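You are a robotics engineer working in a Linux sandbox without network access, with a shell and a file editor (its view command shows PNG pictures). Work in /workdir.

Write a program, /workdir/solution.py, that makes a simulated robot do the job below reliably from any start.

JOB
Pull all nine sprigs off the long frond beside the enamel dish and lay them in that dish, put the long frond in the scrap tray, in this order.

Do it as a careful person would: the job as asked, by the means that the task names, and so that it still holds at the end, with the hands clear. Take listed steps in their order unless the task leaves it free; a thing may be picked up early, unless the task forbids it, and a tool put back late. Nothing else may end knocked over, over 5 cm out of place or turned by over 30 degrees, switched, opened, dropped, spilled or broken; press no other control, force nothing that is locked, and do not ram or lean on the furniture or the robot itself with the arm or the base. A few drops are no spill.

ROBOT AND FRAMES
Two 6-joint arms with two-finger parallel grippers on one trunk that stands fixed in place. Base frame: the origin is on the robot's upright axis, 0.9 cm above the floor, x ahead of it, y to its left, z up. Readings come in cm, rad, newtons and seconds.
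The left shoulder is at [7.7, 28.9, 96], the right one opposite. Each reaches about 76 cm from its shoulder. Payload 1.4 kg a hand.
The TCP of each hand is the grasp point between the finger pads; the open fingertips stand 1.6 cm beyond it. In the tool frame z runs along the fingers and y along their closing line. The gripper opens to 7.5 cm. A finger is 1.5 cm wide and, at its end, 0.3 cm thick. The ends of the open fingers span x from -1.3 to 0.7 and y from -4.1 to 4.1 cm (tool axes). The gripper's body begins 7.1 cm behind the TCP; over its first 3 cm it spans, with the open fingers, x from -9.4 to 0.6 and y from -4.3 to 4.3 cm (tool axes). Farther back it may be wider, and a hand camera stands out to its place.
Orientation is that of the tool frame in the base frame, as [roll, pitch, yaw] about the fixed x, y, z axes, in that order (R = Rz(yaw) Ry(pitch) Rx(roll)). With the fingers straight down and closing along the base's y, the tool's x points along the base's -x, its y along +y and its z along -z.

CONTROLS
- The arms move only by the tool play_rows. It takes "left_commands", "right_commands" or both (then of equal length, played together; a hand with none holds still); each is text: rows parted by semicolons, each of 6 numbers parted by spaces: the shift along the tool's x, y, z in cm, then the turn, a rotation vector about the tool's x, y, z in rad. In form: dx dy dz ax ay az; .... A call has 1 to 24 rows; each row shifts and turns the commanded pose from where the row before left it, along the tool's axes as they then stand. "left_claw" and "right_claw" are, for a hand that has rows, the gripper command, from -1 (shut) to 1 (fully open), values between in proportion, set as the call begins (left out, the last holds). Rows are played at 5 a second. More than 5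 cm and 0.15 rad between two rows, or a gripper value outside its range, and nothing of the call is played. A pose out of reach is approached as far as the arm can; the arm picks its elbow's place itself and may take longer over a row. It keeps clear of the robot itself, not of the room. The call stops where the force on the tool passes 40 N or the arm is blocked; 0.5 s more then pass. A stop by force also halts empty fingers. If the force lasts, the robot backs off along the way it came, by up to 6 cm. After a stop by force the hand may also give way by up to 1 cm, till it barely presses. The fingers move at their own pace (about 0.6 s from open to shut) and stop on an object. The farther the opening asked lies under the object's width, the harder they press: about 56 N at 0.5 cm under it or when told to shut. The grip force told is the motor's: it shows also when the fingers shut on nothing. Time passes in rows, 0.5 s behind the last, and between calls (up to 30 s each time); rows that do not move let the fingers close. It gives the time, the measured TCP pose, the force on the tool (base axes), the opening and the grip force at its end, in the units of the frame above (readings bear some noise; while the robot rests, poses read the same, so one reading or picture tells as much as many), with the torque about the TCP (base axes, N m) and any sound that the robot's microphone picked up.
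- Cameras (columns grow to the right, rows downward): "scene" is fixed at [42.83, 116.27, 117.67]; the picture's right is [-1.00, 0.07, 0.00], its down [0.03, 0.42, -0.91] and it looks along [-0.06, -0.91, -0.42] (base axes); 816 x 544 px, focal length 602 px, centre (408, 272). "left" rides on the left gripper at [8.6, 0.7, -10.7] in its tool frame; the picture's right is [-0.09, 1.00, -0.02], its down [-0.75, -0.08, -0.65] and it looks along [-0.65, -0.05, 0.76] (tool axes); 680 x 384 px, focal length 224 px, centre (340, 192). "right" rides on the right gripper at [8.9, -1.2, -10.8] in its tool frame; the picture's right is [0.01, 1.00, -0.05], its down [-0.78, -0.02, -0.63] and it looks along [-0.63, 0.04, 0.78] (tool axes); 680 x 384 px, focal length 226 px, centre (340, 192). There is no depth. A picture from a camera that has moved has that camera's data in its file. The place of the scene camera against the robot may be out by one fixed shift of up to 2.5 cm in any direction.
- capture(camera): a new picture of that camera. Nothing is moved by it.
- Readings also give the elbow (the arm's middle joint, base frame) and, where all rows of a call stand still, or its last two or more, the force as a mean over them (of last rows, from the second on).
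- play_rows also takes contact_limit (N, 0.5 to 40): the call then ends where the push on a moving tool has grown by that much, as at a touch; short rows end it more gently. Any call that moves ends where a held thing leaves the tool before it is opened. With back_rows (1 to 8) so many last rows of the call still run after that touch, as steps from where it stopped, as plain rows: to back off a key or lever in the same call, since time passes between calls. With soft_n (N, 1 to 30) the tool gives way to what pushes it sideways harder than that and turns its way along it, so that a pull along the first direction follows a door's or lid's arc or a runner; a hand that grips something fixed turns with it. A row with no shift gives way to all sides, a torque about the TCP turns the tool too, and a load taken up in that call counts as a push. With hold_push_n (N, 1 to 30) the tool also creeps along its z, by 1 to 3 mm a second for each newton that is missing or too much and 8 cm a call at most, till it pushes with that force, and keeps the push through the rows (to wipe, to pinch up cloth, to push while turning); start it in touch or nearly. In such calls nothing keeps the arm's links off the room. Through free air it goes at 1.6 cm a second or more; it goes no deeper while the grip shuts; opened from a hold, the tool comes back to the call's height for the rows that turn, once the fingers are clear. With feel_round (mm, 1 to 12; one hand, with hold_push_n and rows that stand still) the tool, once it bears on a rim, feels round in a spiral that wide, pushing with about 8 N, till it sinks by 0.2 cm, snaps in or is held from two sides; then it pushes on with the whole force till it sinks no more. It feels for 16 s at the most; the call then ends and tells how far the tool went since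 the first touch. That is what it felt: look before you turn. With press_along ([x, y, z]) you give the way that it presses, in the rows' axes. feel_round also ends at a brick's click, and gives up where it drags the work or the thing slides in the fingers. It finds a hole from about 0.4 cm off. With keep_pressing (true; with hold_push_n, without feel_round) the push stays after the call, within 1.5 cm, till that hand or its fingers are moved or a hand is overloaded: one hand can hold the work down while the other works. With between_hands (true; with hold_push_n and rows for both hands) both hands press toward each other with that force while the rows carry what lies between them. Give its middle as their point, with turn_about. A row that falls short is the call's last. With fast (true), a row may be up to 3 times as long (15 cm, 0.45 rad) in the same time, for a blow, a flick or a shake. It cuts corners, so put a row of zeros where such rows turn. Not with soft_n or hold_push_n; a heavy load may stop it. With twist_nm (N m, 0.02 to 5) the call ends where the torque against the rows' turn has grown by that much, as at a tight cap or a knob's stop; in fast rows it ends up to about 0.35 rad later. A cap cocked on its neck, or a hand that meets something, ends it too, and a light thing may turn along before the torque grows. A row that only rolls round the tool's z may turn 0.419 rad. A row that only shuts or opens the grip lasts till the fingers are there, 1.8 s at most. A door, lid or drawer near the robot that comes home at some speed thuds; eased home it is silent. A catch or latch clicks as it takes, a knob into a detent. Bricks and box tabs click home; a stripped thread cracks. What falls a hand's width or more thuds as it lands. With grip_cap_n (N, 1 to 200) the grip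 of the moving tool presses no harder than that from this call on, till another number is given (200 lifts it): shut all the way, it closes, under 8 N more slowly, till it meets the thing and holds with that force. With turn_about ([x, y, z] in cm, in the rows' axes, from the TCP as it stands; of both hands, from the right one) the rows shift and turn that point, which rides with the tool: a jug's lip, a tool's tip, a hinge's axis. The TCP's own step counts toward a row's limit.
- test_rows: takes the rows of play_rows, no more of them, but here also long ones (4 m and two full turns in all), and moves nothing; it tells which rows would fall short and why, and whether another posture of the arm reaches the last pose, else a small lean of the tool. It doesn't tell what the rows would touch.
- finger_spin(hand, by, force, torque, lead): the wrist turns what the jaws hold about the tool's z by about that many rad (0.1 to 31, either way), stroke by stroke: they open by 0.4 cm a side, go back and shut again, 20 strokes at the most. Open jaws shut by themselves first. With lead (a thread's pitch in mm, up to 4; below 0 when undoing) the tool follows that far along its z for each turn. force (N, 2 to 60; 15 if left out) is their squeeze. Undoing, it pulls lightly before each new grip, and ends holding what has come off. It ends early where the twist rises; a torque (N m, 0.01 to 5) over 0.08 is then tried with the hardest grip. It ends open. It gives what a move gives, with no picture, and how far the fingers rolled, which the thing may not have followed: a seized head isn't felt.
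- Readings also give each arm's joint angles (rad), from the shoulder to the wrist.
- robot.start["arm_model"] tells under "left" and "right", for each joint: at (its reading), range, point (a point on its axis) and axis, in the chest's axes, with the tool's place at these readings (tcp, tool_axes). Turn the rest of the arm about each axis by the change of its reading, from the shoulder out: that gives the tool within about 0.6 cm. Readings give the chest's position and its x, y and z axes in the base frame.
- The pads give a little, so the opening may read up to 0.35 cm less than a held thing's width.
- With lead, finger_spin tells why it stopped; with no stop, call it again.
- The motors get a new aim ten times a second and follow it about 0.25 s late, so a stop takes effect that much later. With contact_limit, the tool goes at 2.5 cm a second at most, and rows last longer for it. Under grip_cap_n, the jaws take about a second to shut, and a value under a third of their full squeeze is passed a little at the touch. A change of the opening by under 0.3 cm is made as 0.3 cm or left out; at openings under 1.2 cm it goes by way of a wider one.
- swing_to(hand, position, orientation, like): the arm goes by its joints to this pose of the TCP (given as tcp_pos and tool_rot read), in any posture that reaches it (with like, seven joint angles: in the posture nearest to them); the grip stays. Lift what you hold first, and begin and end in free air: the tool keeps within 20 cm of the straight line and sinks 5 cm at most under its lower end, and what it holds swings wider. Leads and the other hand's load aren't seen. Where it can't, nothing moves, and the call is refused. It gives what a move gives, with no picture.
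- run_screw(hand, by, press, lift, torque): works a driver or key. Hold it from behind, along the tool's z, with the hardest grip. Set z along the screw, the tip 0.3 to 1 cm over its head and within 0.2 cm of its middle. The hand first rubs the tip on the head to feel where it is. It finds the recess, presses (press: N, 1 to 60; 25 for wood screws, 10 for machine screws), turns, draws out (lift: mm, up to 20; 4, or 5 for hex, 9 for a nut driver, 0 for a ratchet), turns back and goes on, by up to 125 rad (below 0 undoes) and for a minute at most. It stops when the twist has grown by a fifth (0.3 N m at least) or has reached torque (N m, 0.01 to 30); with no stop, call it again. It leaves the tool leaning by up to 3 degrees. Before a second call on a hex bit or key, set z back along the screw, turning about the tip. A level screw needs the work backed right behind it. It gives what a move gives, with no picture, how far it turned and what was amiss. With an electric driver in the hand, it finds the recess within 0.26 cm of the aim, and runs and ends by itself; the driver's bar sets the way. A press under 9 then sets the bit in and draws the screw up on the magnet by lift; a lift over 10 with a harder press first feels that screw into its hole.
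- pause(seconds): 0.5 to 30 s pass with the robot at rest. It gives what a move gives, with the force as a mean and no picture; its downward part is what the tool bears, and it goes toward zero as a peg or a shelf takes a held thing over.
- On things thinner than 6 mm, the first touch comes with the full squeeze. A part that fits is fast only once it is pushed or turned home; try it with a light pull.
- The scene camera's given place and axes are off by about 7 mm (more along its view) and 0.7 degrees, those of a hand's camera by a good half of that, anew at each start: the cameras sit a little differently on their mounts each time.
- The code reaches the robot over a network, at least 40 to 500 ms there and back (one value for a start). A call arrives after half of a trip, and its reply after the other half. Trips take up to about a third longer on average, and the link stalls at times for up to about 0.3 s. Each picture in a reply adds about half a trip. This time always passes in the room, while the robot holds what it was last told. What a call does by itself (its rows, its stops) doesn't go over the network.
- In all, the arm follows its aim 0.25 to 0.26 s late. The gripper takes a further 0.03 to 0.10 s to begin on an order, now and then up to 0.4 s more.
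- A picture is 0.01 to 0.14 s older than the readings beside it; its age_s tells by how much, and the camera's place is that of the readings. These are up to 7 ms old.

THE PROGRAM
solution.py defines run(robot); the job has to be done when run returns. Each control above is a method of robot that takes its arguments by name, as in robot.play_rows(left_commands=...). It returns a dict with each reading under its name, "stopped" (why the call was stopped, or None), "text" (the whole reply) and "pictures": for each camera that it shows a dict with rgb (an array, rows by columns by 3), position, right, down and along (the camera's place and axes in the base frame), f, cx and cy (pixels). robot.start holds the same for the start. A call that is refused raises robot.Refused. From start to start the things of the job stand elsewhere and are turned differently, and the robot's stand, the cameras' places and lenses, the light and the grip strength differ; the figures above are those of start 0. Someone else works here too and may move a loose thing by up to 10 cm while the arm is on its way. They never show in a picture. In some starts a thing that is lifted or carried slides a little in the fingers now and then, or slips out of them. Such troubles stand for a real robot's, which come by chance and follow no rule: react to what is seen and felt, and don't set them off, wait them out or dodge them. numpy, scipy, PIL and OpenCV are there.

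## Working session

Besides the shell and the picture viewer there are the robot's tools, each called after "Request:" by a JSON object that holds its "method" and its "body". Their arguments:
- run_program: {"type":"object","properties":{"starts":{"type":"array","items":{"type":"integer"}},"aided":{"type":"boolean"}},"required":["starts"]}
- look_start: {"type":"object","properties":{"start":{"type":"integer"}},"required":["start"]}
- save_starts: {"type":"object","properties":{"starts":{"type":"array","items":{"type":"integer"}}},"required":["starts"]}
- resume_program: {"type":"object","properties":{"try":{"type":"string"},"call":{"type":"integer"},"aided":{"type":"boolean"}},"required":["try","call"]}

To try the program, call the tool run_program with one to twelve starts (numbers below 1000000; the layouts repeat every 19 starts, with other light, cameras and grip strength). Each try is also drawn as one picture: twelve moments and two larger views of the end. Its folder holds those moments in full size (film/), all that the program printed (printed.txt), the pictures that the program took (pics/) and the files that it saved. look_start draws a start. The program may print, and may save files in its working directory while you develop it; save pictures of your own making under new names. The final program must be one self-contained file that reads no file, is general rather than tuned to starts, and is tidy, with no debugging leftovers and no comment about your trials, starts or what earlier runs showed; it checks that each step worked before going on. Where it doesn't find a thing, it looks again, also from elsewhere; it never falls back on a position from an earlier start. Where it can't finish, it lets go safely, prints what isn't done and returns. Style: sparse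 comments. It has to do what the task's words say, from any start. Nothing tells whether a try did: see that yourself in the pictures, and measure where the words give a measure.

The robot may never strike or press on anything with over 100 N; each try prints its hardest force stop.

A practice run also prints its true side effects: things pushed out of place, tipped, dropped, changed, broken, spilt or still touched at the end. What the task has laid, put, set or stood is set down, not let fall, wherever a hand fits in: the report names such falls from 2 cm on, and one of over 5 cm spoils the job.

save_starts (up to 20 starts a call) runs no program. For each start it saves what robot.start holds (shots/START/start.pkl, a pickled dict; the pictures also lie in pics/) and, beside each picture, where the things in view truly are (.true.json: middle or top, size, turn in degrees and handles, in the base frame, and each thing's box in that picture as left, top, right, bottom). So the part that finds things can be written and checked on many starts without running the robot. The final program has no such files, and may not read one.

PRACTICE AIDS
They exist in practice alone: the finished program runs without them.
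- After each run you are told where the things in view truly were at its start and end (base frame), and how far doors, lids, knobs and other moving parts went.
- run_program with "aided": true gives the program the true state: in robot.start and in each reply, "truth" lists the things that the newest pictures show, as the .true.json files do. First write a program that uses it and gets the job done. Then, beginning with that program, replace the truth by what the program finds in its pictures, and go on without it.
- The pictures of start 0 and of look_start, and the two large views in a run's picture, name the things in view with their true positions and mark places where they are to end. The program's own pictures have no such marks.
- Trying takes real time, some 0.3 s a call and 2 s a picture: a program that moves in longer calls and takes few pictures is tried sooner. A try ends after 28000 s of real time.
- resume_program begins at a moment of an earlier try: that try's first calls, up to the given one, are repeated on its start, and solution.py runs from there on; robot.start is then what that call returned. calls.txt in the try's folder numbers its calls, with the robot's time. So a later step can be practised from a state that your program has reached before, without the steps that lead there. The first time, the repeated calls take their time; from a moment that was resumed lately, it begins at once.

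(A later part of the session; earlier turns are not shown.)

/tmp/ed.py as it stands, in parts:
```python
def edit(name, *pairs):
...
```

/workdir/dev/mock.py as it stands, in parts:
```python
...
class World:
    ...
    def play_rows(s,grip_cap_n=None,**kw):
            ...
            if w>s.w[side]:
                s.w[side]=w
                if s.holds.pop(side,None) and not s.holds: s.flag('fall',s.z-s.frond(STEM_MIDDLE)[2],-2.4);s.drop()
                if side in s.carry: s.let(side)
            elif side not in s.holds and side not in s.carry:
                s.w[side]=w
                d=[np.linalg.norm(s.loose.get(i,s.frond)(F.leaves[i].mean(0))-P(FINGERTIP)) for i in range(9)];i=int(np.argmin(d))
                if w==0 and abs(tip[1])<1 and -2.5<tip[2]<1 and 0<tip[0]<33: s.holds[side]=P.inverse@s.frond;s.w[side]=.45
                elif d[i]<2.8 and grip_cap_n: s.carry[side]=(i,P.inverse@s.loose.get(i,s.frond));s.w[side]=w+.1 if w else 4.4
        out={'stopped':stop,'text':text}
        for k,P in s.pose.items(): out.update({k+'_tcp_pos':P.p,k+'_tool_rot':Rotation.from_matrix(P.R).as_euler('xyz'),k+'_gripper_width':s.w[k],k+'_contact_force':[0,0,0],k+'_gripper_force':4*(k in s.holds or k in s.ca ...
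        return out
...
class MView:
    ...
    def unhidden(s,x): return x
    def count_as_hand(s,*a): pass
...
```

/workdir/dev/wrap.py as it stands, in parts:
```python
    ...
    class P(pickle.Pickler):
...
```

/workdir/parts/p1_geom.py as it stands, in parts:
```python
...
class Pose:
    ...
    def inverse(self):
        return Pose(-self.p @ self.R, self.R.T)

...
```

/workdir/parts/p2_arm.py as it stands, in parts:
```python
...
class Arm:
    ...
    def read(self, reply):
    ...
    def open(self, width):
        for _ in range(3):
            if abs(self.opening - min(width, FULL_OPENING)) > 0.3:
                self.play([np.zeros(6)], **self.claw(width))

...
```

```bash
cd /workdir; sed -n 331,600p parts/p6*.py
```

```text
        grasps = edge_grasps(points, SPRIG_DIRECTIONS[sprig], others,
                             (0.25, 0.4, 0.55), (0, -0.15, 0.15, -0.3, 0.3), (0, 0.2, 0.4))
        for grasp, tried in itertools.product(grasps, self.tried_grasps):
            grasp.cost += 1.5 * grasp.resembles(tried)
        plan = self.plan_meeting(grasps, SPRIG_PULL * SPRIG_DIRECTIONS[sprig])
        note("plan", sprig, plan and plan[0])  #dbg
        steep_hold = self.placing.R[2, 0] < 0.6
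        if sprig < 6 and steep_hold and (plan is None or plan[0] > (3.5 if sprig < 4 else 13)):
            bare = max(self.frond.hulls[i][:, 0].max() for i in self.attached) + 5
            return self.hand_over(air_grasps([min(bare + more, STEM_LENGTH - 1.5) for more in (0, 3, 6, 9)], (0.3, 0.5)))
        if plan is None:
            raise Setback("the hands can't meet at the next sprig")
        _, pose, grasp = plan
        self.tried_grasps.append(grasp)
        self.meet(pose, grasp)
        if sprig not in self.attached:
            raise Setback("the next sprig is no longer on the frond")
        outward = self.frond_pose.R @ SPRIG_DIRECTIONS[sprig]
        away = squared(arm.aim).shifted(SPRIG_PULL * outward)
        self.pull_off(sprig, grasp, outward)
        self.load = arm, grasp, hull
        arm.move(away, 6, [Pose(lifted(away.p[:2], arm.aim.p[2]), arm.aim.R)])
        self.tries[sprig] = MOST_TRIES
        self.draw_back(self.frond_pose(grasp.tips * [1, -0.4, 0]))

    def pull_off(self, sprig, grasp, outward):
        """Pinch the sprig and lift it; if it doesn't pop off then, draw the hands apart till it does."""
        arm, pops = self.left, self.left.pops
        self.tries[sprig] += 1
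        pulls = [(arm, 2 * UP), (arm, 3 * outward)] + [(self.holder, -1.5 * outward), (arm, UP / 2)] * 4
        done = 0  #dbg
        with contextlib.suppress(Setback):
            arm.grip(SPRIG_GRIP, grasp.width - SPRIG_SQUASH)
            width = arm.opening  #dbg
            for puller, pull in pulls if arm.holds_sprig() else ():
                if arm.pops > pops or arm.empty or arm.pushing:
                    break
                puller.shift(pull, 3)
                done += 1  #dbg
        note("   PULL", sprig, round(np.degrees(hand_yaw(grasp.tool))), round(float(grasp.width), 1), locals().get("width"), arm.opening, done, arm.pops - pops)  #dbg
        if arm.pops > pops or (arm.empty and self.tries[sprig] > 1):
            self.attached.remove(sprig)
        if arm.pops == pops or arm.empty:
            arm.open(grasp.opening)
            raise Setback("no sprig came away in the fingers")

    def lay(self):
        arm, grasp, hull = self.load

        def check_load():
            if not arm.holds_sprig():
                self.load = None
                raise Setback("a sprig slipped out of the hand")

        check_load()
        self.draw_back()
        if self.holder is None:
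            arm.other.park(self.bench + 20)
        place = self.site.plan_laying(arm, grasp, hull)
        if place is None:
            raise Setback("no place in the dish is within reach")
        note("  LAY", place(FINGERTIP), np.degrees(hand_yaw(self.dish.pose @ place)), place.R[2, 2])  #dbg
        planned = self.dish.pose @ place
        if self.dish.edge_distance(self.dish.pose.inverse(arm.pose.p)) > -3.5:
            arm.settle(hovering(squared(arm.aim), self.bench + CROSSING_HEIGHT), within=0.5, tries=1)
            arm.move(hovering(planned, self.bench + CROSSING_HEIGHT), 12)
        arm.settle(hovering(planned, self.bench + HOVER_HEIGHT), 12, within=0.6)
        self.follow_dish(arm, arm.look())
        tool = self.dish.pose @ place
        if np.linalg.norm(tool.p - planned.p) > 2.5:
            raise Setback("the dish was moved")
        arm.settle(hovering(tool, self.bench + HOVER_HEIGHT), within=0.35, tries=2)
        arm.shift((tool.p[2] - max(arm.aim.p[2], arm.pose.p[2])) * UP)
        check_load()
        note("   release", arm.pose.p - tool.p, arm.opening)  #dbg
        self.load = None
        self.laid += 1
        arm.open(max(arm.opening, grasp.width) + RELEASE)
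        arm.move(hovering(arm.aim, self.bench + CROSSING_HEIGHT), 5)
        arm.open(FULL_OPENING)
        arm.shift(4 * UP, 8)

    def gather(self):
        """Look for a sprig that has come to lie outside the dish, and pick it up."""
        if self.holder is self.left:
            self.bring_stem()
        arm = self.holder.other
        if arm is self.left:
            view = self.survey()
        else:
            view = arm.look_at(self.dish.pose.p, 0, 28, 0.42)
            self.follow_dish(arm, view)
        if self.attached:
            return
        leaves = self.site.stray_leaves(view, self.dish.pose([0 if arm is self.left else -11, 0, 0]), 21)
        for along in (-26, -46):
            if leaves is None and self.laid < len(SPRIG_ROOTS):
                spot = self.site.strip([along, 0, 0])
                view = arm.look_at(spot, 0, 28, 0.42) if arm is self.right else view
                leaves = self.site.stray_leaves(view, spot, 18)
        self.searches += 1
        if leaves is not None and self.searches < MOST_SEARCHES:
            if self.pick_up_sprig(arm, leaves):
                return
            if arm is self.left:
                return self.take_stem_over()
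        if leaves is not None:
            print("Not done: a sprig outside the dish couldn't be picked up.")
        self.gathered = True

    def pick_up_sprig(self, arm, leaves):
        """False if the arm can't reach it."""
        bench = Pose(self.bench * UP)
        rim = bench.inverse(self.dish.pose(self.dish.edge))
        facing = np.arctan2(*(self.dish.pose.p - leaves.mean(0))[1::-1])
        grasp = None
        for height in (10, 4.5, 4.5):
            view = arm.look() if grasp else arm.look_at(leaves.mean(0), facing, 24, 0.2)
            seen = self.site.stray_leaves(view, leaves.mean(0) * [1, 1, 0] + bench.p, 4)
            if seen is None and grasp is None:
                raise Setback("a loose sprig went out of sight")
            if seen is not None and (grasp is None or len(seen) > 0.75 * len(leaves)):
                leaves = seen
            points = bench.inverse(leaves)
            grasps = edge_grasps(points, UP, rim, (0, 0.25, 0.5), (0, -0.15, 0.15), (0, 0.5, 1.0))
            grasps = grasps or edge_grasps(points, UP, rim[:0], (0.25, 0.5), [0], [0])
            note("STRAY", arm.side, self.dish.pose.inverse(leaves.mean(0)), len(leaves), len(grasps))  #dbg
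            grasps.sort(key=lambda way: way.cost + (3 * np.abs(way.tool.R - grasp.tool.R).max() if grasp
                                                    else -np.cos(hand_yaw(way.tool) - facing)))
            grasp = next((way for way in grasps if arm.slack(bench @ way.tool) > 0.06
                          and self.site.is_clear((bench @ way.tool).shifted(3 * UP), way.opening)), None)
            if grasp is None:
                return False
            arm.open(grasp.opening)
            arm.settle((bench @ grasp.tool).shifted(height * UP), 12, within=0.3)
        tool = bench @ grasp.tool
        on_rim = self.dish.edge_distance(self.dish.pose.inverse(tool.p)) < 2.5
        arm.settle(tool.shifted((3.5 if on_rim else 1.2) * UP), within=0.3, tries=1)
        arm.touch_down(tool.p[2])
        arm.grip(SPRIG_GRIP, grasp.width - SPRIG_SQUASH)
        if not arm.holds_sprig():
            raise Setback("the fingers shut on no sprig")
        self.load = arm, grasp, convex(leaves[:, :2])
        self.laid -= self.laid == len(SPRIG_ROOTS)
        arm.move(hovering(arm.aim, self.bench + CROSSING_HEIGHT), 6)
        return True

    # ---- the stem

    def take_stem_over(self):
        if self.setbacks > 1:
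            self.survey()
        grasps = air_grasps(STEM_LENGTH / 2 + np.arange(0, 10, 3), (0.3, 0.15, 0.45))
        self.hand_over([grasp for grasp in grasps if self.site.plan_scrapping(self.left, grasp.tool)])

    def bring_stem(self):
        """Carry the stem to where the camera sees the tray's near end; gives the tool's pose in the tray."""
        arm, hold, strip = self.left, self.placing.inverse, self.site.strip
        place = self.site.plan_scrapping(arm, hold)
        if place is None:
            raise Setback("the scrap tray is out of reach")
        self.right.park(self.bench + 20)
        short = (self.tray.pose @ place).shifted(strip.R @ [-14, 0, 4.6])
        if np.linalg.norm(short.p - arm.pose.p) > 3:
            arm.settle(Pose(lifted(arm.pose.p[:2], short.p[2]), arm.aim.R), within=0.4, tries=2)
        for along, yaw in ((-6, -np.pi / 2), (6, -0.5)):
            turning = strip @ Pose.level([along, 5, 0], yaw) @ upright(hold)
            if hand_yaw(turning) - hand_yaw(arm.pose) > 0.3 and strip.inverse(arm.pose.p)[0] < along:
                arm.move(Pose(lifted(turning.p[:2], short.p[2] + 0.4), turning.R), 12)
        arm.settle(short, 10, within=0.6, tries=1)
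        self.check_hold()
        return place

    def scrap_stem(self):
        arm, place = self.left, self.bring_stem()
        planned = self.tray.pose @ place
        if not self.follow_tray(arm.look()):
            spot = self.tray.pose([4 * self.setbacks - 6, 0, 0])
            if not self.follow_tray(arm.look_at(spot, self.tray.pose.yaw - 1.0, 34)):
                raise Setback("the scrap tray wasn't found")
            self.bring_stem()
        note("tray", truth_error(self.tray.pose, name="scrap tray"), "stem", truth_error(self.frond_pose))  #dbg
        tool = self.tray.pose @ place
        if np.linalg.norm(tool.p - planned.p) > 3:
            raise Setback("the scrap tray was moved")
        arm.settle(tool.shifted(4.6 * UP), 10, within=0.25)
        arm.settle(tool.shifted(0.4 * UP), within=0.3, tries=1)
        arm.touch_down(tool.p[2] - 0.3)
        note("stem", truth_error(self.frond_pose))  #dbg
        self.check_hold()
        self.set_frond(self.frond_pose, None)
        arm.open(2.0)
        arm.shift(8 * UP, 8)

    # ---- the order of work

    def next_step(self):
        if self.frond is None:
            return self.learn_frond if self.tray.pose else self.find_tray if self.dish.pose else self.find_dish
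        if self.load:
            return self.lay
        if self.holder is None:
            return self.pick_up_frond if self.located else self.locate_frond
        if self.attached:
            return self.pluck if self.holder is self.right else self.take_butt_back
        if not self.gathered:
            return self.gather
        return self.scrap_stem if self.holder is self.left else self.take_stem_over

    def back_off(self):
        for arm in (self.left, self.right):
            laden = self.load and self.load[0] is arm
            rise = self.bench + (6 if laden else 14) - arm.pose.p[2] if self.dish.pose else 0
            if arm is not self.holder and rise > 1:
                if not laden:
                    arm.open(max(arm.opening + 0.5, 2.5))
                arm.shift(rise * UP, 8)

    def work(self):
        for _ in range(MOST_STEPS):
            try:
                self.check_hold()
                if self.setbacks:
                    self.back_off()
                note("==", self.next_step().__name__)  #dbg
                self.next_step()()
                self.setbacks = 0
            except Setback as setback:
                note("SETBACK", setback)  #dbg
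                self.setbacks += 1
                if self.setbacks > MOST_SETBACKS_IN_A_ROW:
                    raise
            if self.scrapped:
                return
        raise Setback("too many steps had to be repeated")

    def let_go(self):
        """Set down whatever the hands hold, and take them clear."""
        self.back_off()
        with contextlib.suppress(Setback):
            self.draw_back()
        for arm in {self.holder, self.load and self.load[0]} - {None}:
            arm.shift(min(self.bench + 5.5 - arm.pose.p[2], 0) * UP)
            arm.touch_down(self.bench + 2)
            arm.open(arm.opening + 1.5)
        self.holder = self.load = None
        self.back_off()


def run(robot):
    job = Job(robot)
    STATE["job"] = job  #dbg
    try:
        job.work()
    except (Setback, robot.Refused) as trouble:
        note("FAILED", trouble)  #dbg
        sprigs = "" if job.gathered else "not all sprigs are in the dish, and "
        print(f"Not done: {sprigs}the frond isn't in the scrap tray ({trouble}).")
        with contextlib.suppress(Setback, robot.Refused):
            job.let_go()
```

```bash
cd /workdir; cat dev/mock.py; cat dev/m.sh; cat dev/build.py; cat dev/n.sh; cat dev/ed.py
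```

```text
# logic-level mock: true perception, kinematic grasping, clearance checks
exec(open('/workdir/dev/t12.py').read())
import traceback,functools,os
STATE={};VERB=[False]
def truth_error(*a,**k): return ''
def note(*a):
    if VERB[0] or str(a[0]).split()[0] in('SETBACK','FAILED','ATTACHED','STRAY'): print('   ',W.step,*[round(float(x),2) if isinstance(x,float) else x for x in a])
    if a[0]=='==': W.step=a[1];W.steps.append(a[1])
class World:
    class Refused(Exception): pass
    def __init__(s,n,faults):
        s.start=pickle.load(open(f'shots/{n}/start.pkl','rb'));s.start.setdefault('text','')
        l,r,s.site,fr=layout(n);s.arm={'left':l,'right':r};s.pose={k:a.reading for k,a in s.arm.items()};s.w={'left':7.5,'right':7.5}
        s.bowls={'bowl':(np.array([4,-27.5,6.5]),[31.6,31,11.1],0),**pickle.load(open('/workdir/dev/bowls.pkl','rb'))[n%19]};s.frond=fr;s.z=fr.p[2];s.holds={};s.loose={};s.carry={};s.t=0;s.calls=0;s.pics=0;s.step='';s.steps=[];s.seen={};s.faults=faults;s.rng=np.random.default_rng(n)
    att=property(lambda s:[i for i in range(9) if i not in s.loose])
    def flag(s,what,v,lim):
        k=(s.step,what)
        if v<lim-float(os.environ.get('D',.9)) and '-f' in sys.argv: print('FLAG',k,len(s.att),round(v,1),*[(n,s.site.strip.inverse(P.p).round(1),round(np.degrees(hand_yaw(P))),P.R[:,2].round(2)) for n,P in s.pose.items()])
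        if v<lim: s.seen[k]=min(s.seen.get(k,9),round(float(v),2))
    def drop(s):
        p=s.site.resting_pose(s.frond);s.frond=p
    def check(s,side):
        P=s.pose[side];H=HandShape(s.w[side]);o='left' if side=='right' else 'right';HO=HandShape(s.w[o])
        s.flag('reach '+side,s.arm[side].chain.slack(P.p,P.R),-.02)
        s.flag('hands',min(H.distance(P,s.pose[o](HO.points)),HO.distance(s.pose[o],P(H.points))),2)
        s.flag('bench '+side,P(H.points)[:,2].min()-s.z,-.5)
        rims=np.vstack([v.pose(v.edge) for v in(s.site.dish,s.site.tray)]);s.flag('rim '+side,min(H.distance(P,rims),np.linalg.norm(rims-P(FINGERTIP),axis=1).min()),.3)
        pts=s.frond(F.outline(s.att)[::8]+.5*UP)
        m=s.site.strip.inverse(s.arm[side].chain.wrist_motor(P.p,P.R))
        for c,size,_ in s.bowls.values(): s.flag('motor '+side,max(np.linalg.norm((m-c)[:2])-size[0]/2,m[2]-3.5-c[2]-size[2]/2),1)
        for name,q in (('bowl '+side,P(H.points)),('bowl frond',pts)):
            a,b,c=s.site.strip.inverse(q).T;s.flag(name,np.where((a>-25)&(c<14),b+np.interp(c,(4,9),(14,11)),9).min(),-.5)
        for k in s.pose:
            if k not in s.holds: 
                h=HandShape(s.w[k]);h.low,h.high=h.low[2:],h.high[2:];s.flag('frond-'+k,h.distance(s.pose[k],pts),1.2)
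        if s.holds and side=='right' and 'left' in s.carry and s.carry['left'][0] in s.loose:
            s.flag('frond-finger',min(np.linalg.norm((pts-s.pose['left']([0,y*2.2,0]))[:,:2],axis=1).min() for y in(-1,1)),2.0)
        for y in(-1,1):
            q=P([.7,y*s.w[side]/2,1.6]);d=s.site.dish.pose.inverse(q)
            if abs(s.site.dish.edge_distance(d)+.3)<.9: s.flag('tip-rim '+side,d[2]-2.9,1.2)
        if s.holds: s.flag('front',-s.site.strip.inverse(s.frond([[15,0,0]]+[F.leaves[i].mean(0) for i in s.att]))[:,1].max(),-11)
        if s.holds: s.flag('frond-rim',np.linalg.norm(pts[:,None]-rims,axis=2).min(),1.2)
    def play_rows(s,grip_cap_n=None,**kw):
        side='left' if 'left_commands' in kw else 'right';text='';stop=None;s.calls+=1;s.t+=.7
        for f in list(s.faults):
            if f(s,side): s.faults.remove(f)
        for row in np.array([r.split() for r in kw[side+'_commands'].split(';')],float):
            assert np.linalg.norm(row[:3])<=5 and np.linalg.norm(row[3:])<=.15,row
            s.cmd=getattr(s,'cmd',dict(s.pose));P=s.cmd[side]=s.cmd[side]@Pose(row[:3],rot(row[3:]));s.t+=.2
            low=P([[-1.3,0,1.6],[.7,0,1.6]])[:,2].min();floor=s.z+.4*any(v.edge_distance(v.pose.inverse(P.p))<0 for v in(s.site.dish,s.site.tray))
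            P=s.pose[side]=P.shifted(max(floor-low,0)*UP)
            if side in s.holds:
                if len(s.holds)>1: s.flag('tug',-np.abs(row).max(),-.01)
                s.frond=P@s.holds[side]
            if side in s.carry:
                i,h=s.carry[side]
                if i not in s.loose and row.any(): text='heard: pop'
                if row.any(): s.loose[i]=P@h
            s.check(side)
        if side+'_claw' in kw:
            w=(kw[side+'_claw']+1)*3.75;P=s.pose[side];tip=s.frond.inverse(P(FINGERTIP))
            s.jaw=getattr(s,'jaw',{});s.jaw[side]=w
            if w>s.w[side]:
                s.w[side]=w
                if s.holds.pop(side,None) and not s.holds: s.flag('fall',s.z-s.frond(STEM_MIDDLE)[2],-2.4);s.drop()
                if side in s.carry: s.let(side)
            elif side not in s.holds and side not in s.carry:
                s.w[side]=w
                d=[np.linalg.norm(s.loose.get(i,s.frond)(F.leaves[i].mean(0))-P(FINGERTIP)) for i in range(9)];i=int(np.argmin(d))
                if w==0 and abs(tip[1])<1 and -2.5<tip[2]<1 and 0<tip[0]<33: s.holds[side]=P.inverse@s.frond;s.w[side]=.45
                elif d[i]<2.8 and w<4.3: s.carry[side]=(i,P.inverse@s.loose.get(i,s.frond));s.w[side]=4.4
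        out={'stopped':stop,'text':text}
        for k,P in s.pose.items(): out.update({k+'_tcp_pos':P.p,k+'_tool_rot':Rotation.from_matrix(P.R).as_euler('xyz'),k+'_gripper_width':s.w[k],k+'_contact_force':[0,0,0],k+'_gripper_force':4*(k in s.holds or k in s.carry)})
        return out
    def let(s,side):
        i,_=s.carry.pop(side)
        if i in s.loose: s.loose[i]=Pose.level(lifted(s.loose[i].p[:2],s.z),s.loose[i].yaw)
    def capture(s,camera): s.pics+=1;return {'pictures':{camera:None}}
class MView:
    leaf=None
    def __init__(s,arm): s.tool=arm.pose;s.camera=arm.pose@arm.mount;s.wrist_axes=np.eye(3)
    def unhidden(s,x): return x
    def sample(s,image,grid):
        from scipy.spatial import cKDTree
        if not W.loose: return np.zeros(grid.shape[:2])
        P=np.vstack([p(F.leaves[i]) for i,p in W.loose.items()]);return np.float32(cKDTree(P[:,:2]).query(grid[...,:2],distance_upper_bound=.1)[0]<.1)
Arm.view=lambda s,p:MView(s);Arm.calibrate=lambda s,v:v
true_of=lambda v:(W.site.dish if isinstance(v,Dish) else W.site.tray).pose
Vessel.find=lambda s,*a:true_of(s);Vessel.fit=lambda s,*a:true_of(s);Dish.mark_clutter=lambda *a:None
def spot_frond(view,near,sprigs,yaw=None): note('spot',near,W.frond(STEM_MIDDLE));return W.frond if np.linalg.norm(W.frond(STEM_MIDDLE)-near)<20 else None
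def _init(s,v,r): s.leaves,s.hulls,s.skew,s.pose=F.leaves,F.hulls,np.zeros(3),W.frond
Frond.__init__=_init;Frond.last=[np.zeros(6)]
Frond.track=lambda s,v,pose,*a:(W.frond,1.) if np.linalg.norm(pose(STEM_MIDDLE)-W.frond(STEM_MIDDLE))<3 else (pose,.3)
Frond.leafiness=lambda s,v,p:np.array([.7*(i not in W.loose) for i in range(9)])
def when(step,count,calls,act):
    st={'n':0}
    def f(s,side):
        if s.step==step and s.steps.count(step)==count:
            st['n']+=1
            if st['n']>calls: act(s);return True
    return f
def slip(s):
    for k in s.holds: s.w[k]=0
    s.holds.clear();s.drop()
def slip_sprig(s):
    for k in list(s.carry): s.let(k);s.w[k]=s.jaw[k]
def nudge(what,d):
    def act(s):
        if what=='frond': s.frond=s.frond.shifted(lifted(d))
        else: getattr(s.site,what).pose=getattr(s.site,what).pose.shifted(lifted(d))
    return act
def shed(i):
    def act(s): s.loose[i]=Pose.level(lifted(s.frond.p[:2],s.z),s.frond.yaw)
    return act
FAULTS=dict(none=lambda:[],nudge=lambda:[when('pick_up_frond',1,1,nudge('frond',[-5,-4])),when('lay',1,3,nudge('dish',[-4,4])),when('scrap_stem',1,3,nudge('tray',[2,9]))],
  slip=lambda:[when('pluck',1,1,slip),when('pluck',9,7,slip),when('lay',3,1,slip_sprig),when('scrap_stem',1,3,slip)],
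  shed=lambda:[when('pluck',1,0,shed(1)),when('pluck',1,1,shed(8)),when('take_stem_over',1,0,slip)])
args=sys.argv[1:];VERB[0]='-v' in args
for n in [int(a) for a in args[1:] if a[0]!='-']:
    W=World(n,FAULTS[args[0]]());t0=time.time()
    try: run(W)
    except Exception: print(traceback.format_exc()[-450:]);break
    D=W.site.dish;T=W.site.tray
    print(n,'in dish',sum(D.edge_distance(D.pose.inverse(p(F.leaves[i]))).max()<0 for i,p in W.loose.items()),'stem',T.edge_distance(T.pose.inverse(W.frond([[0,0,0],[33,0,0]]))).max().round(1),'regrips',W.steps.count('take_butt_back'),f"{W.t:.0f}s {W.calls} calls {W.pics} pics cpu {time.time()-t0:.0f}",*[f"{a}/{b}:{v}" for (a,b),v in W.seen.items()],flush=True)
cd /workdir
(python3 dev/mock.py $1 0 1 2 3 4 5 6 7 8 9 > /tmp/m1 2>&1 &  python3 dev/mock.py $1 10 11 12 13 14 15 16 17 18 > /tmp/m2 2>&1; wait); cat /tmp/m1 /tmp/m2 | sed 's/pluck.frond-left:1.1[0-9]*//; s/learn_frond.bowl right:[-0-9.]*//' | cut -c1-230 | head -${H:-45}
import sys, glob, re
mode = sys.argv[1] if len(sys.argv) > 1 else 'dev'
src = "".join(open(f).read().rstrip('\n') + "\n\n\n" for f in sorted(glob.glob('/workdir/parts/p*.py'))).rstrip('\n') + "\n"
if mode == 'final':
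    src = "".join(l for l in src.splitlines(True) if not l.rstrip().endswith('#dbg'))
else:
    for f in sys.argv[2:]: src += "\n" + open(f).read()
    src += open('/workdir/dev/wrap.py').read()
compile(src, 'solution.py', 'exec')
open('/workdir/solution.py', 'w').write(src)
print(len(src.splitlines()), 'lines')
#!/bin/bash
for r in "$@"; do echo "## $r"; grep -e SETBACK -e FAILED -e ATTACHED -e STRAY -e SHORT -e 'not seen' -e Trace -e snap $r/notes.txt | cut -c1-150 | head -${N:-14}; grep -e 'PULL' $r/notes.txt | sed -E 's/^\[([0-9]+) .*PULL /\1:s/' | tr '\n' ';'; echo; tail -1 $r/notes.txt; done
def edit(name, *pairs):
    import glob
    p=glob.glob(f'/workdir/parts/{name}*')[0] if '/' not in name else name; s=open(p).read()
    for a,b in zip(pairs[::2],pairs[1::2]):
        if isinstance(a,tuple):
            i=s.index(a[0]); j=s.index(a[1],i); s=s[:i]+b+s[j:]
        else:
            assert s.count(a)==1,(s.count(a),a); s=s.replace(a,b)
    open(p,'w').write(s)
```

```bash
cd /workdir; python3 - <<'E'
exec(open('/workdir/dev/ed.py').read())
edit('/workdir/dev/mock.py',
"elif d[i]<2.8 and w<4.3: s.carry[side]=(i,P.inverse@s.loose.get(i,s.frond));s.w[side]=4.4",
"elif d[i]<2.8 and grip_cap_n: s.carry[side]=(i,P.inverse@s.loose.get(i,s.frond));s.w[side]=w+.1 if w else 4.4",
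"    def unhidden(s,x): return x\n","    def unhidden(s,x): return x\n    def count_as_hand(s,*a): pass\n")
E
cat dev/t12.py | head -30; python3 dev/build.py dev; time bash dev/m.sh none
```

```text
exec(open('/workdir/dev/env.py').read())
L,F,S,views=load_sights('runs/011_start7')
def layout(s,rng=None):
    start=pickle.load(open(f'shots/{s}/start.pkl','rb'));start.setdefault('text','')
    T={}
    for f in glob.glob(f'shots/{s}/pics/*.true.json'):
        j=json.load(open(f))
        for t in (j if isinstance(j,list) else j.get('things',j)): T[t['name']]=t
    c=lambda t:np.array(t.get('centre') or t.get('top'))
    z=c(T['enamel dish'])[2]-1.5;P=lambda n:Pose.level(np.r_[c(T[n])[:2],z],np.radians(T[n]['yaw']))
    site=Site();site.dish.pose=P('enamel dish');site.tray.pose=P('scrap tray');fr=P('long frond')
    site.strip=Pose.level(site.dish.pose.p,np.arctan2(*(site.tray.pose.p-fr.p)[1::-1]))
    return Arm(Fake(start),'left'),Arm(Fake(start),'right'),site,fr@Pose([-16.5,0,0])
if sys.argv[0].endswith('t12.py'):
  ims=[]
  for s in map(int,sys.argv[1:]):
    l,r,site,fr=layout(s);t0=time.time();D=site.dish
    g=min([g for g in butt_grasps() if r.slack(fr@g.tool)>.04],key=lambda g:g.cost)
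    o=[f"{s} hold {g.tips[0]:.1f} {g.tool.R[:,2]}"];hold=g.tool;im=np.zeros((240,240,3),np.uint8)
    for i in range(8,-1,-1):
        att=list(range(i+1));G=edge_grasps(F.hulls[i],F.leaves[i].mean(0)[:2],F.outline(att[:-1]),(0,-.15,.15,-.3,.3))
        p=site.plan_meeting(r,hold.inverse,l,G,F.outline(att))
        if i<6 and hold.R[0,2]<.6 and (p is None or p[0]>12):
            o.append(f"REGRIP({p and round(p[0],1)})")
            a=site.plan_meeting(r,hold.inverse,l,air_grasps([F.outline(att)[165:,0].max()+5],(.3,.5)),F.outline(att))
            b=a and site.plan_meeting(l,a[2].tool.inverse,r,air_grasps([2.1],(-.85,-.7,-.55)),F.outline(att))
            o.append(f"{a and round(a[0],1)} {b and round(b[0],1)}")
            if b: hold=b[2].tool
            p=site.plan_meeting(r,hold.inverse,l,G,F.outline(att))
        if p is None: o.append(f"{i} NONE");break
1934 lines
0 in dish 9 stem -2.4 regrips 1 420s 252 calls 72 pics cpu 33 pluck/hands:1.47 pluck/frond-left:1.01
1 in dish 9 stem -2.4 regrips 1 414s 253 calls 72 pics cpu 31   pluck/hands:1.3
2 in dish 9 stem -2.4 regrips 1 421s 252 calls 72 pics cpu 28  pluck/hands:1.56
3 in dish 9 stem -2.4 regrips 1 418s 253 calls 72 pics cpu 31 pick_up_frond/frond-rim:1.19 lay/bowl left:-0.6 pluck/hands:1.47 pluck/frond-left:1.01
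4 in dish 9 stem -2.4 regrips 1 433s 251 calls 72 pics cpu 46 pluck/front:-14.53 take_butt_back/front:-12.39 pluck/hands:1.54
5 in dish 9 stem -2.4 regrips 1 422s 255 calls 72 pics cpu 30 pluck/bowl frond:-0.51  pluck/hands:1.3
6 in dish 9 stem -2.4 regrips 1 427s 256 calls 72 pics cpu 32  pluck/hands:1.59
7 in dish 9 stem -2.4 regrips 1 419s 250 calls 72 pics cpu 31 pluck/frond-left:1.04 pluck/hands:1.56
8 in dish 9 stem -2.4 regrips 1 416s 253 calls 72 pics cpu 33 pluck/frond-left:1.01 pluck/hands:1.47
9 in dish 9 stem -2.4 regrips 1 421s 255 calls 72 pics cpu 27  pick_up_frond/frond-rim:1.13 pluck/bowl frond:-0.59 pluck/hands:1.59 pluck/frond-left:1.01 lay/frond-left:0.01 lay/frond-finger:1.78
10 in dish 9 stem -2.4 regrips 1 427s 253 calls 72 pics cpu 30 pluck/hands:1.59 lay/rim left:0.21
11 in dish 9 stem -2.4 regrips 1 441s 266 calls 72 pics cpu 54 lay/rim left:0.14 pluck/front:-11.43 lay/hands:0.15 pluck/hands:1.3 lay/frond-left:0.71 pluck/frond-left:1.01
12 in dish 9 stem -2.4 regrips 1 427s 253 calls 72 pics cpu 33 pluck/hands:1.47
13 in dish 9 stem -2.4 regrips 1 419s 251 calls 72 pics cpu 33  pick_up_frond/bowl frond:-0.66 pluck/hands:1.47
14 in dish 9 stem -2.4 regrips 1 420s 251 calls 72 pics cpu 36 pick_up_frond/bowl frond:-0.74 pluck/bowl frond:-1.4 pluck/hands:1.47
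15 in dish 9 stem -2.4 regrips 1 423s 250 calls 72 pics cpu 32 pluck/hands:1.47
16 in dish 9 stem -2.4 regrips 1 424s 255 calls 72 pics cpu 31 pluck/hands:1.47 pluck/frond-left:1.0 pluck/bowl left:-1.0 lay/frond-left:0.56
17 in dish 9 stem -2.4 regrips 1 429s 253 calls 72 pics cpu 30 pluck/hands:1.3
18 in dish 9 stem -2.4 regrips 1 426s 252 calls 72 pics cpu 36 pick_up_frond/front:-13.02 pluck/front:-13.56 pluck/hands:1.47
real	5m23.538s
user	10m31.026s
sys	0m0.967s
```

```bash
cd /workdir; cat parts/p3*.py
```

```text
# ---------------------------------------------------------------- camera calibration, dish and tray

def fingertip_shift(views):
    """How far the camera sits from its stated mount, judged by the wide-open fingertips."""
    view, per_cm = views[0], 40
    light = np.max([v.light for v in views], 0)
    tips, rays = [], []
    for side in (-1, 1):
        tip = np.array([0.5, side * (view.opening / 2 + 0.13), FINGERTIP[2]])
        grid = tip + plane_grid((-3, 3), (-4, 3), per_cm)[..., [2, 0, 1]]
        patch = np.exp(np.nan_to_num(view.sample(light, view.tool(grid)), nan=1.0))
        across, along, _ = np.moveaxis(plane_grid((-1, 1), (-1.4, 0.5), per_cm), -1, 0)
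        wedge = (along < 0) & (np.abs(across - 0.1 * side * along) < 0.15 - 0.25 * along)
        fit = cv2.matchTemplate(np.minimum(patch, 2.2), -blur(wedge, 3), cv2.TM_CCOEFF_NORMED)
        _, score, _, (left, top) = cv2.minMaxLoc(fit)
        window = np.s_[top:top + wedge.shape[0], left:left + wedge.shape[1]]
        level = (np.median(patch[window][wedge]) + np.median(patch[window][along > 0.2])) / 2
        parts, _ = ndimage.label(patch[window] < level)
        finger = grid[window][parts == np.bincount(parts[wedge], minlength=2)[1:].argmax() + 1]
        if score < 0.7 or len(finger) == 0:
            return None
        end = finger[finger[:, 2] > finger[:, 2].max() - 0.15]
        tips.append(tip)
        rays.append(np.r_[end[:, :2].mean(0), end[:, 2].max()])
    camera = view.tool.inverse(view.camera.p)
    across = [np.eye(3) - np.outer(ray, ray) for ray in unit(rays - camera)]
    return np.linalg.solve(sum(across), sum(a @ tip for a, tip in zip(across, tips))) - camera


def best_placement(image, grid, template, yaws, favour=1.0):
    """Slide and turn template(xy), which is centred on the origin, over an image of a plane grid."""
    step = grid[0, 1, 0] - grid[0, 0, 0]
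    half = int(28 / step)
    patch = np.dstack(np.meshgrid(*[step * np.arange(-half, half + 1)] * 2))
    padded = cv2.copyMakeBorder(np.float32(np.nan_to_num(image)), *[half] * 4, cv2.BORDER_CONSTANT)
    best = (-np.inf, None, 0.0)
    for yaw in yaws:
        weights = np.float32(template(patch @ rot(yaw * UP)[:2, :2]))
        _, score, _, (column, row) = cv2.minMaxLoc(favour * cv2.matchTemplate(padded, weights, cv2.TM_CCORR))
        if score > best[0]:
            best = (score, grid[row, column], yaw)
    return best[0], Pose.level(*best[1:])


class Vessel:
    """A shallow rounded box; its frame lies under its middle, with x along its length."""

    floor = 0.4

    def __init__(self, half, corner, height):
        self.half, self.corner, self.height = np.array(half), corner, height
        self.pose = self.bench = None
        points, normals, inner = [], [], lifted(self.half - corner)
        for quarter in range(4):
            out, along = heading(quarter * np.pi / 2), heading((quarter + 1) * np.pi / 2)
            first, last = (out - along) * inner, (out + along) * inner
            line = np.linspace(first, last, int(np.linalg.norm(last - first) / 0.6))
            bend = [heading((quarter + part) * np.pi / 2) for part in (0.25, 0.5, 0.75)]
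            points += list(line) + [last] * len(bend)
            normals += [out] * len(line) + bend
        self.normals = np.array(normals)
        self.edge = np.array(points) + corner * self.normals + height * UP

    def edge_distance(self, xy):
        beyond = np.abs(xy[..., :2]) - self.half + self.corner
        return np.linalg.norm(np.maximum(beyond, 0), axis=-1) + np.minimum(beyond.max(-1), 0) - self.corner

    def find(self, view, heights, x_range=(15, 80), y_range=(-35, 100)):
        """Search a stretch of the bench at the given heights; None if the vessel isn't seen."""
        found = []
        for z in heights:
            grid = plane_grid(x_range, y_range, 2, z)
            found.append(best_placement(self.evidence(view, grid), grid, self.template,
                                        np.radians(np.arange(10, 171, 4))))
        doubt = (0.05, 3.0) if len(heights) > 1 else (0.025, 1.0)
        fits = (self.fit(view, pose, *doubt) for _, pose in sorted(found, key=lambda item: -item[0]))
        return next((pose for pose in fits if pose), None)

    def follow(self, view):
        """Bring the known pose up to date from a picture; False if the vessel isn't seen."""
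        seen = self.fit(view, self.pose) or self.find(view, [self.bench])
        if seen is None or abs(seen.p[2] - self.bench) > 2:
            note("   vessel not seen", type(self).__name__, getattr(self, "last", [])[:3])  #dbg
            return False
        seen = seen.turned(np.cross(seen.R[:, 2], UP), view.tool.p)
        self.pose = Pose.level(seen.p, seen.yaw)
        return True

    def fit(self, view, pose, tilt=0.02, lift=0.7):
        """Draw a pose onto the vessel's edge in a picture; None if too little of the edge agrees."""
        points, normals = self.edge, self.normals
        spread = np.array([3.0, 3.0, lift, tilt, tilt, 0.1])

        def moved(x):
            return pose.turned(x[3:] * spread[3:], view.tool.p).shifted(x[:3] * spread[:3])

        x = np.zeros(6)
        for search in (2.6, 1.4, 0.7):
            now = moved(x)
            offsets = np.arange(-search, search, 0.04)
            response = self.edge_response(view, now(points[:, None] + offsets[:, None] * normals[:, None]))
            in_view = np.isfinite(response[:, np.abs(offsets) < 0.5]).all(1)
            response = np.nan_to_num(response)
            seen = in_view & (response.max(1) > 1)
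            if seen.sum() < 30:
                return None
            near_peak = np.abs(offsets - offsets[response.argmax(1), None]) < 0.4
            weight = np.maximum(response - response.max(1, keepdims=True) / 2, 1e-9) * near_peak
            edge = view.pixels(now(points + (weight @ offsets / weight.sum(1))[:, None] * normals))[seen]
            along = view.pixels(now(points + 0.1 * np.cross(UP, normals))) - view.pixels(now(points))
            across = unit(along[:, ::-1] * [1, -1])[seen]

            def misses(x):
                return dot(view.pixels(moved(x)(points[seen])) - edge, across)

            x = least_squares(lambda x: np.r_[softened(misses(x), 2.5 * search) / 1.5, x], x).x
        agree = np.abs(misses(x)) < 2.0
        sides = np.abs(normals[seen][agree]).sum(0)[:2]
        self.last = (agree.sum(), in_view.sum(), np.abs(misses(x))[agree].mean().round(2), edge[agree])  #dbg
        return moved(x) if agree.sum() > 0.78 * in_view.sum() and sides.min() > 7 else None


class Dish(Vessel):
    """Known by its blue rim."""

    PER_CM, REACH = 5, 24

    def __init__(self):
        super().__init__((14.35, 9.85), 2.4, 2.9)
        self.grid = plane_grid(*[(-self.REACH, self.REACH)] * 2, self.PER_CM, self.floor + SPRIG_HEIGHT / 2)
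        self.leafy = np.zeros(self.grid.shape[:2], bool)
        self.free = np.full(self.leafy.shape, 99.0)

    def take_stock(self, view):
        """Note where leaves lie in the dish."""
        leaf = view.sample(view.unhidden(view.leaf), self.pose(self.grid))
        self.leafy = np.where(np.isnan(leaf), self.leafy, leaf > 0.55) & (self.edge_distance(self.grid) < -0.8)
        covered = cv2.morphologyEx(np.uint8(self.leafy), cv2.MORPH_OPEN, disc(1))
        covered = cv2.morphologyEx(covered, cv2.MORPH_CLOSE, disc(7))
        self.free = np.minimum(cv2.distanceTransform(1 - covered, cv2.DIST_L2, 5) / self.PER_CM, 99)

    def room(self, points):
        """Distance from points in the dish's frame to the nearest leaf that lies in it."""
        cells = np.round((points[..., :2] + self.REACH) * self.PER_CM)
        cells = np.clip(cells, 0, len(self.free) - 1).astype(int)
        return self.free[cells[..., 1], cells[..., 0]]

    def mark_clutter(self, view):
        rays = view.rays(np.dstack(np.indices(view.leaf.shape)[::-1])) @ self.pose.R
        camera = self.pose.inverse(view.camera.p)
        slopes = rays[..., :2] / np.maximum(-rays[..., 2:], 0.2)
        room = self.room(camera[:2] + slopes * (camera[2] - self.grid[0, 0, 2]))
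        view.clutter = room < 0.6 + 0.7 * np.linalg.norm(slopes, axis=-1)

    def rim(self, view):
        ridge = cv2.morphologyEx(view.blue, cv2.MORPH_TOPHAT, disc(9))
        return view.unhidden(np.minimum(ridge / 0.1, (view.blue + 0.2) / 0.1), 3)

    def evidence(self, view, grid):
        bold = cv2.dilate(np.uint8(self.rim(view) > 1.8), disc(1))
        return blur(np.nan_to_num(view.sample(bold, grid + self.height * UP)), 1.5)

    def template(self, xy):
        distance = np.abs(self.edge_distance(xy))
        return (distance < 0.6) - 0.2 * ((distance > 2) & (distance < 4))

    def edge_response(self, view, lines):
        return view.sample(self.rim(view), lines)


class Tray(Vessel):
    """Known by its dark grey shape on the bench."""

    def __init__(self):
        super().__init__((18.87, 5.87), 1.5, 3.5)

    def evidence(self, view, grid):
        signs = (0.85 - view.light) / 0.4, (view.blue + 0.17) / 0.1, (0.2 - view.green) / 0.1
        grey = np.where(view.near_hand, np.nan, np.clip(signs, 0, 1).prod(0))
        return view.sample(grey, grid + self.height / 2 * UP) - 0.5

    def template(self, xy):
        distance = self.edge_distance(xy)
        return (distance < 0) - 1.2 * ((distance > 1.5) & (distance < 4.5))

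    def edge_response(self, view, lines):
        """The first step to the lighter bench or, where the wall's outside shows, the light rim above it."""
        light = view.sample(np.where(view.near_hand, np.nan, np.minimum(view.light, 0.9)), lines)
        lightest_yet = np.maximum(np.fmax.accumulate(light, axis=1), light)
        step = ndimage.gaussian_filter1d(lightest_yet, 3, axis=1, order=1, mode="nearest")
        ridge = light - ndimage.grey_opening(np.nan_to_num(light), (1, 21), mode="nearest")
        facing = dot(unit(view.camera.p - lines.mean(1)), unit(lines[:, -1] - lines[:, 0])) > 0.28
        return np.where(facing[:, None], 12 * ridge, 90 * step)


def wrist_skew(views, poses):
    """The turn about the wrist's axes that brings sightings of one thing level and together."""
    def misses(x):
        out = [x[:3] / 0.08]
        for view, pose in zip(views, poses):
            pose = pose.turned(x[:3] @ view.wrist_axes, view.tool.p)
            out += [(pose.p - x[3:6]) / 0.3, rotvec(pose.R @ rot(-x[6] * UP)) / 0.012]
        return np.concatenate(out)

    x = least_squares(misses, np.r_[0, 0, 0, poses[-1].p, poses[-1].yaw]).x
    note("   skew", np.degrees(x[:3]), "misses", np.abs(misses(x)).max())  #dbg
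    if np.abs(misses(x)).max() > 4:
        raise Setback("the sightings of the dish don't agree")
    return x[:3], Pose.level(x[3:6], x[6])
```

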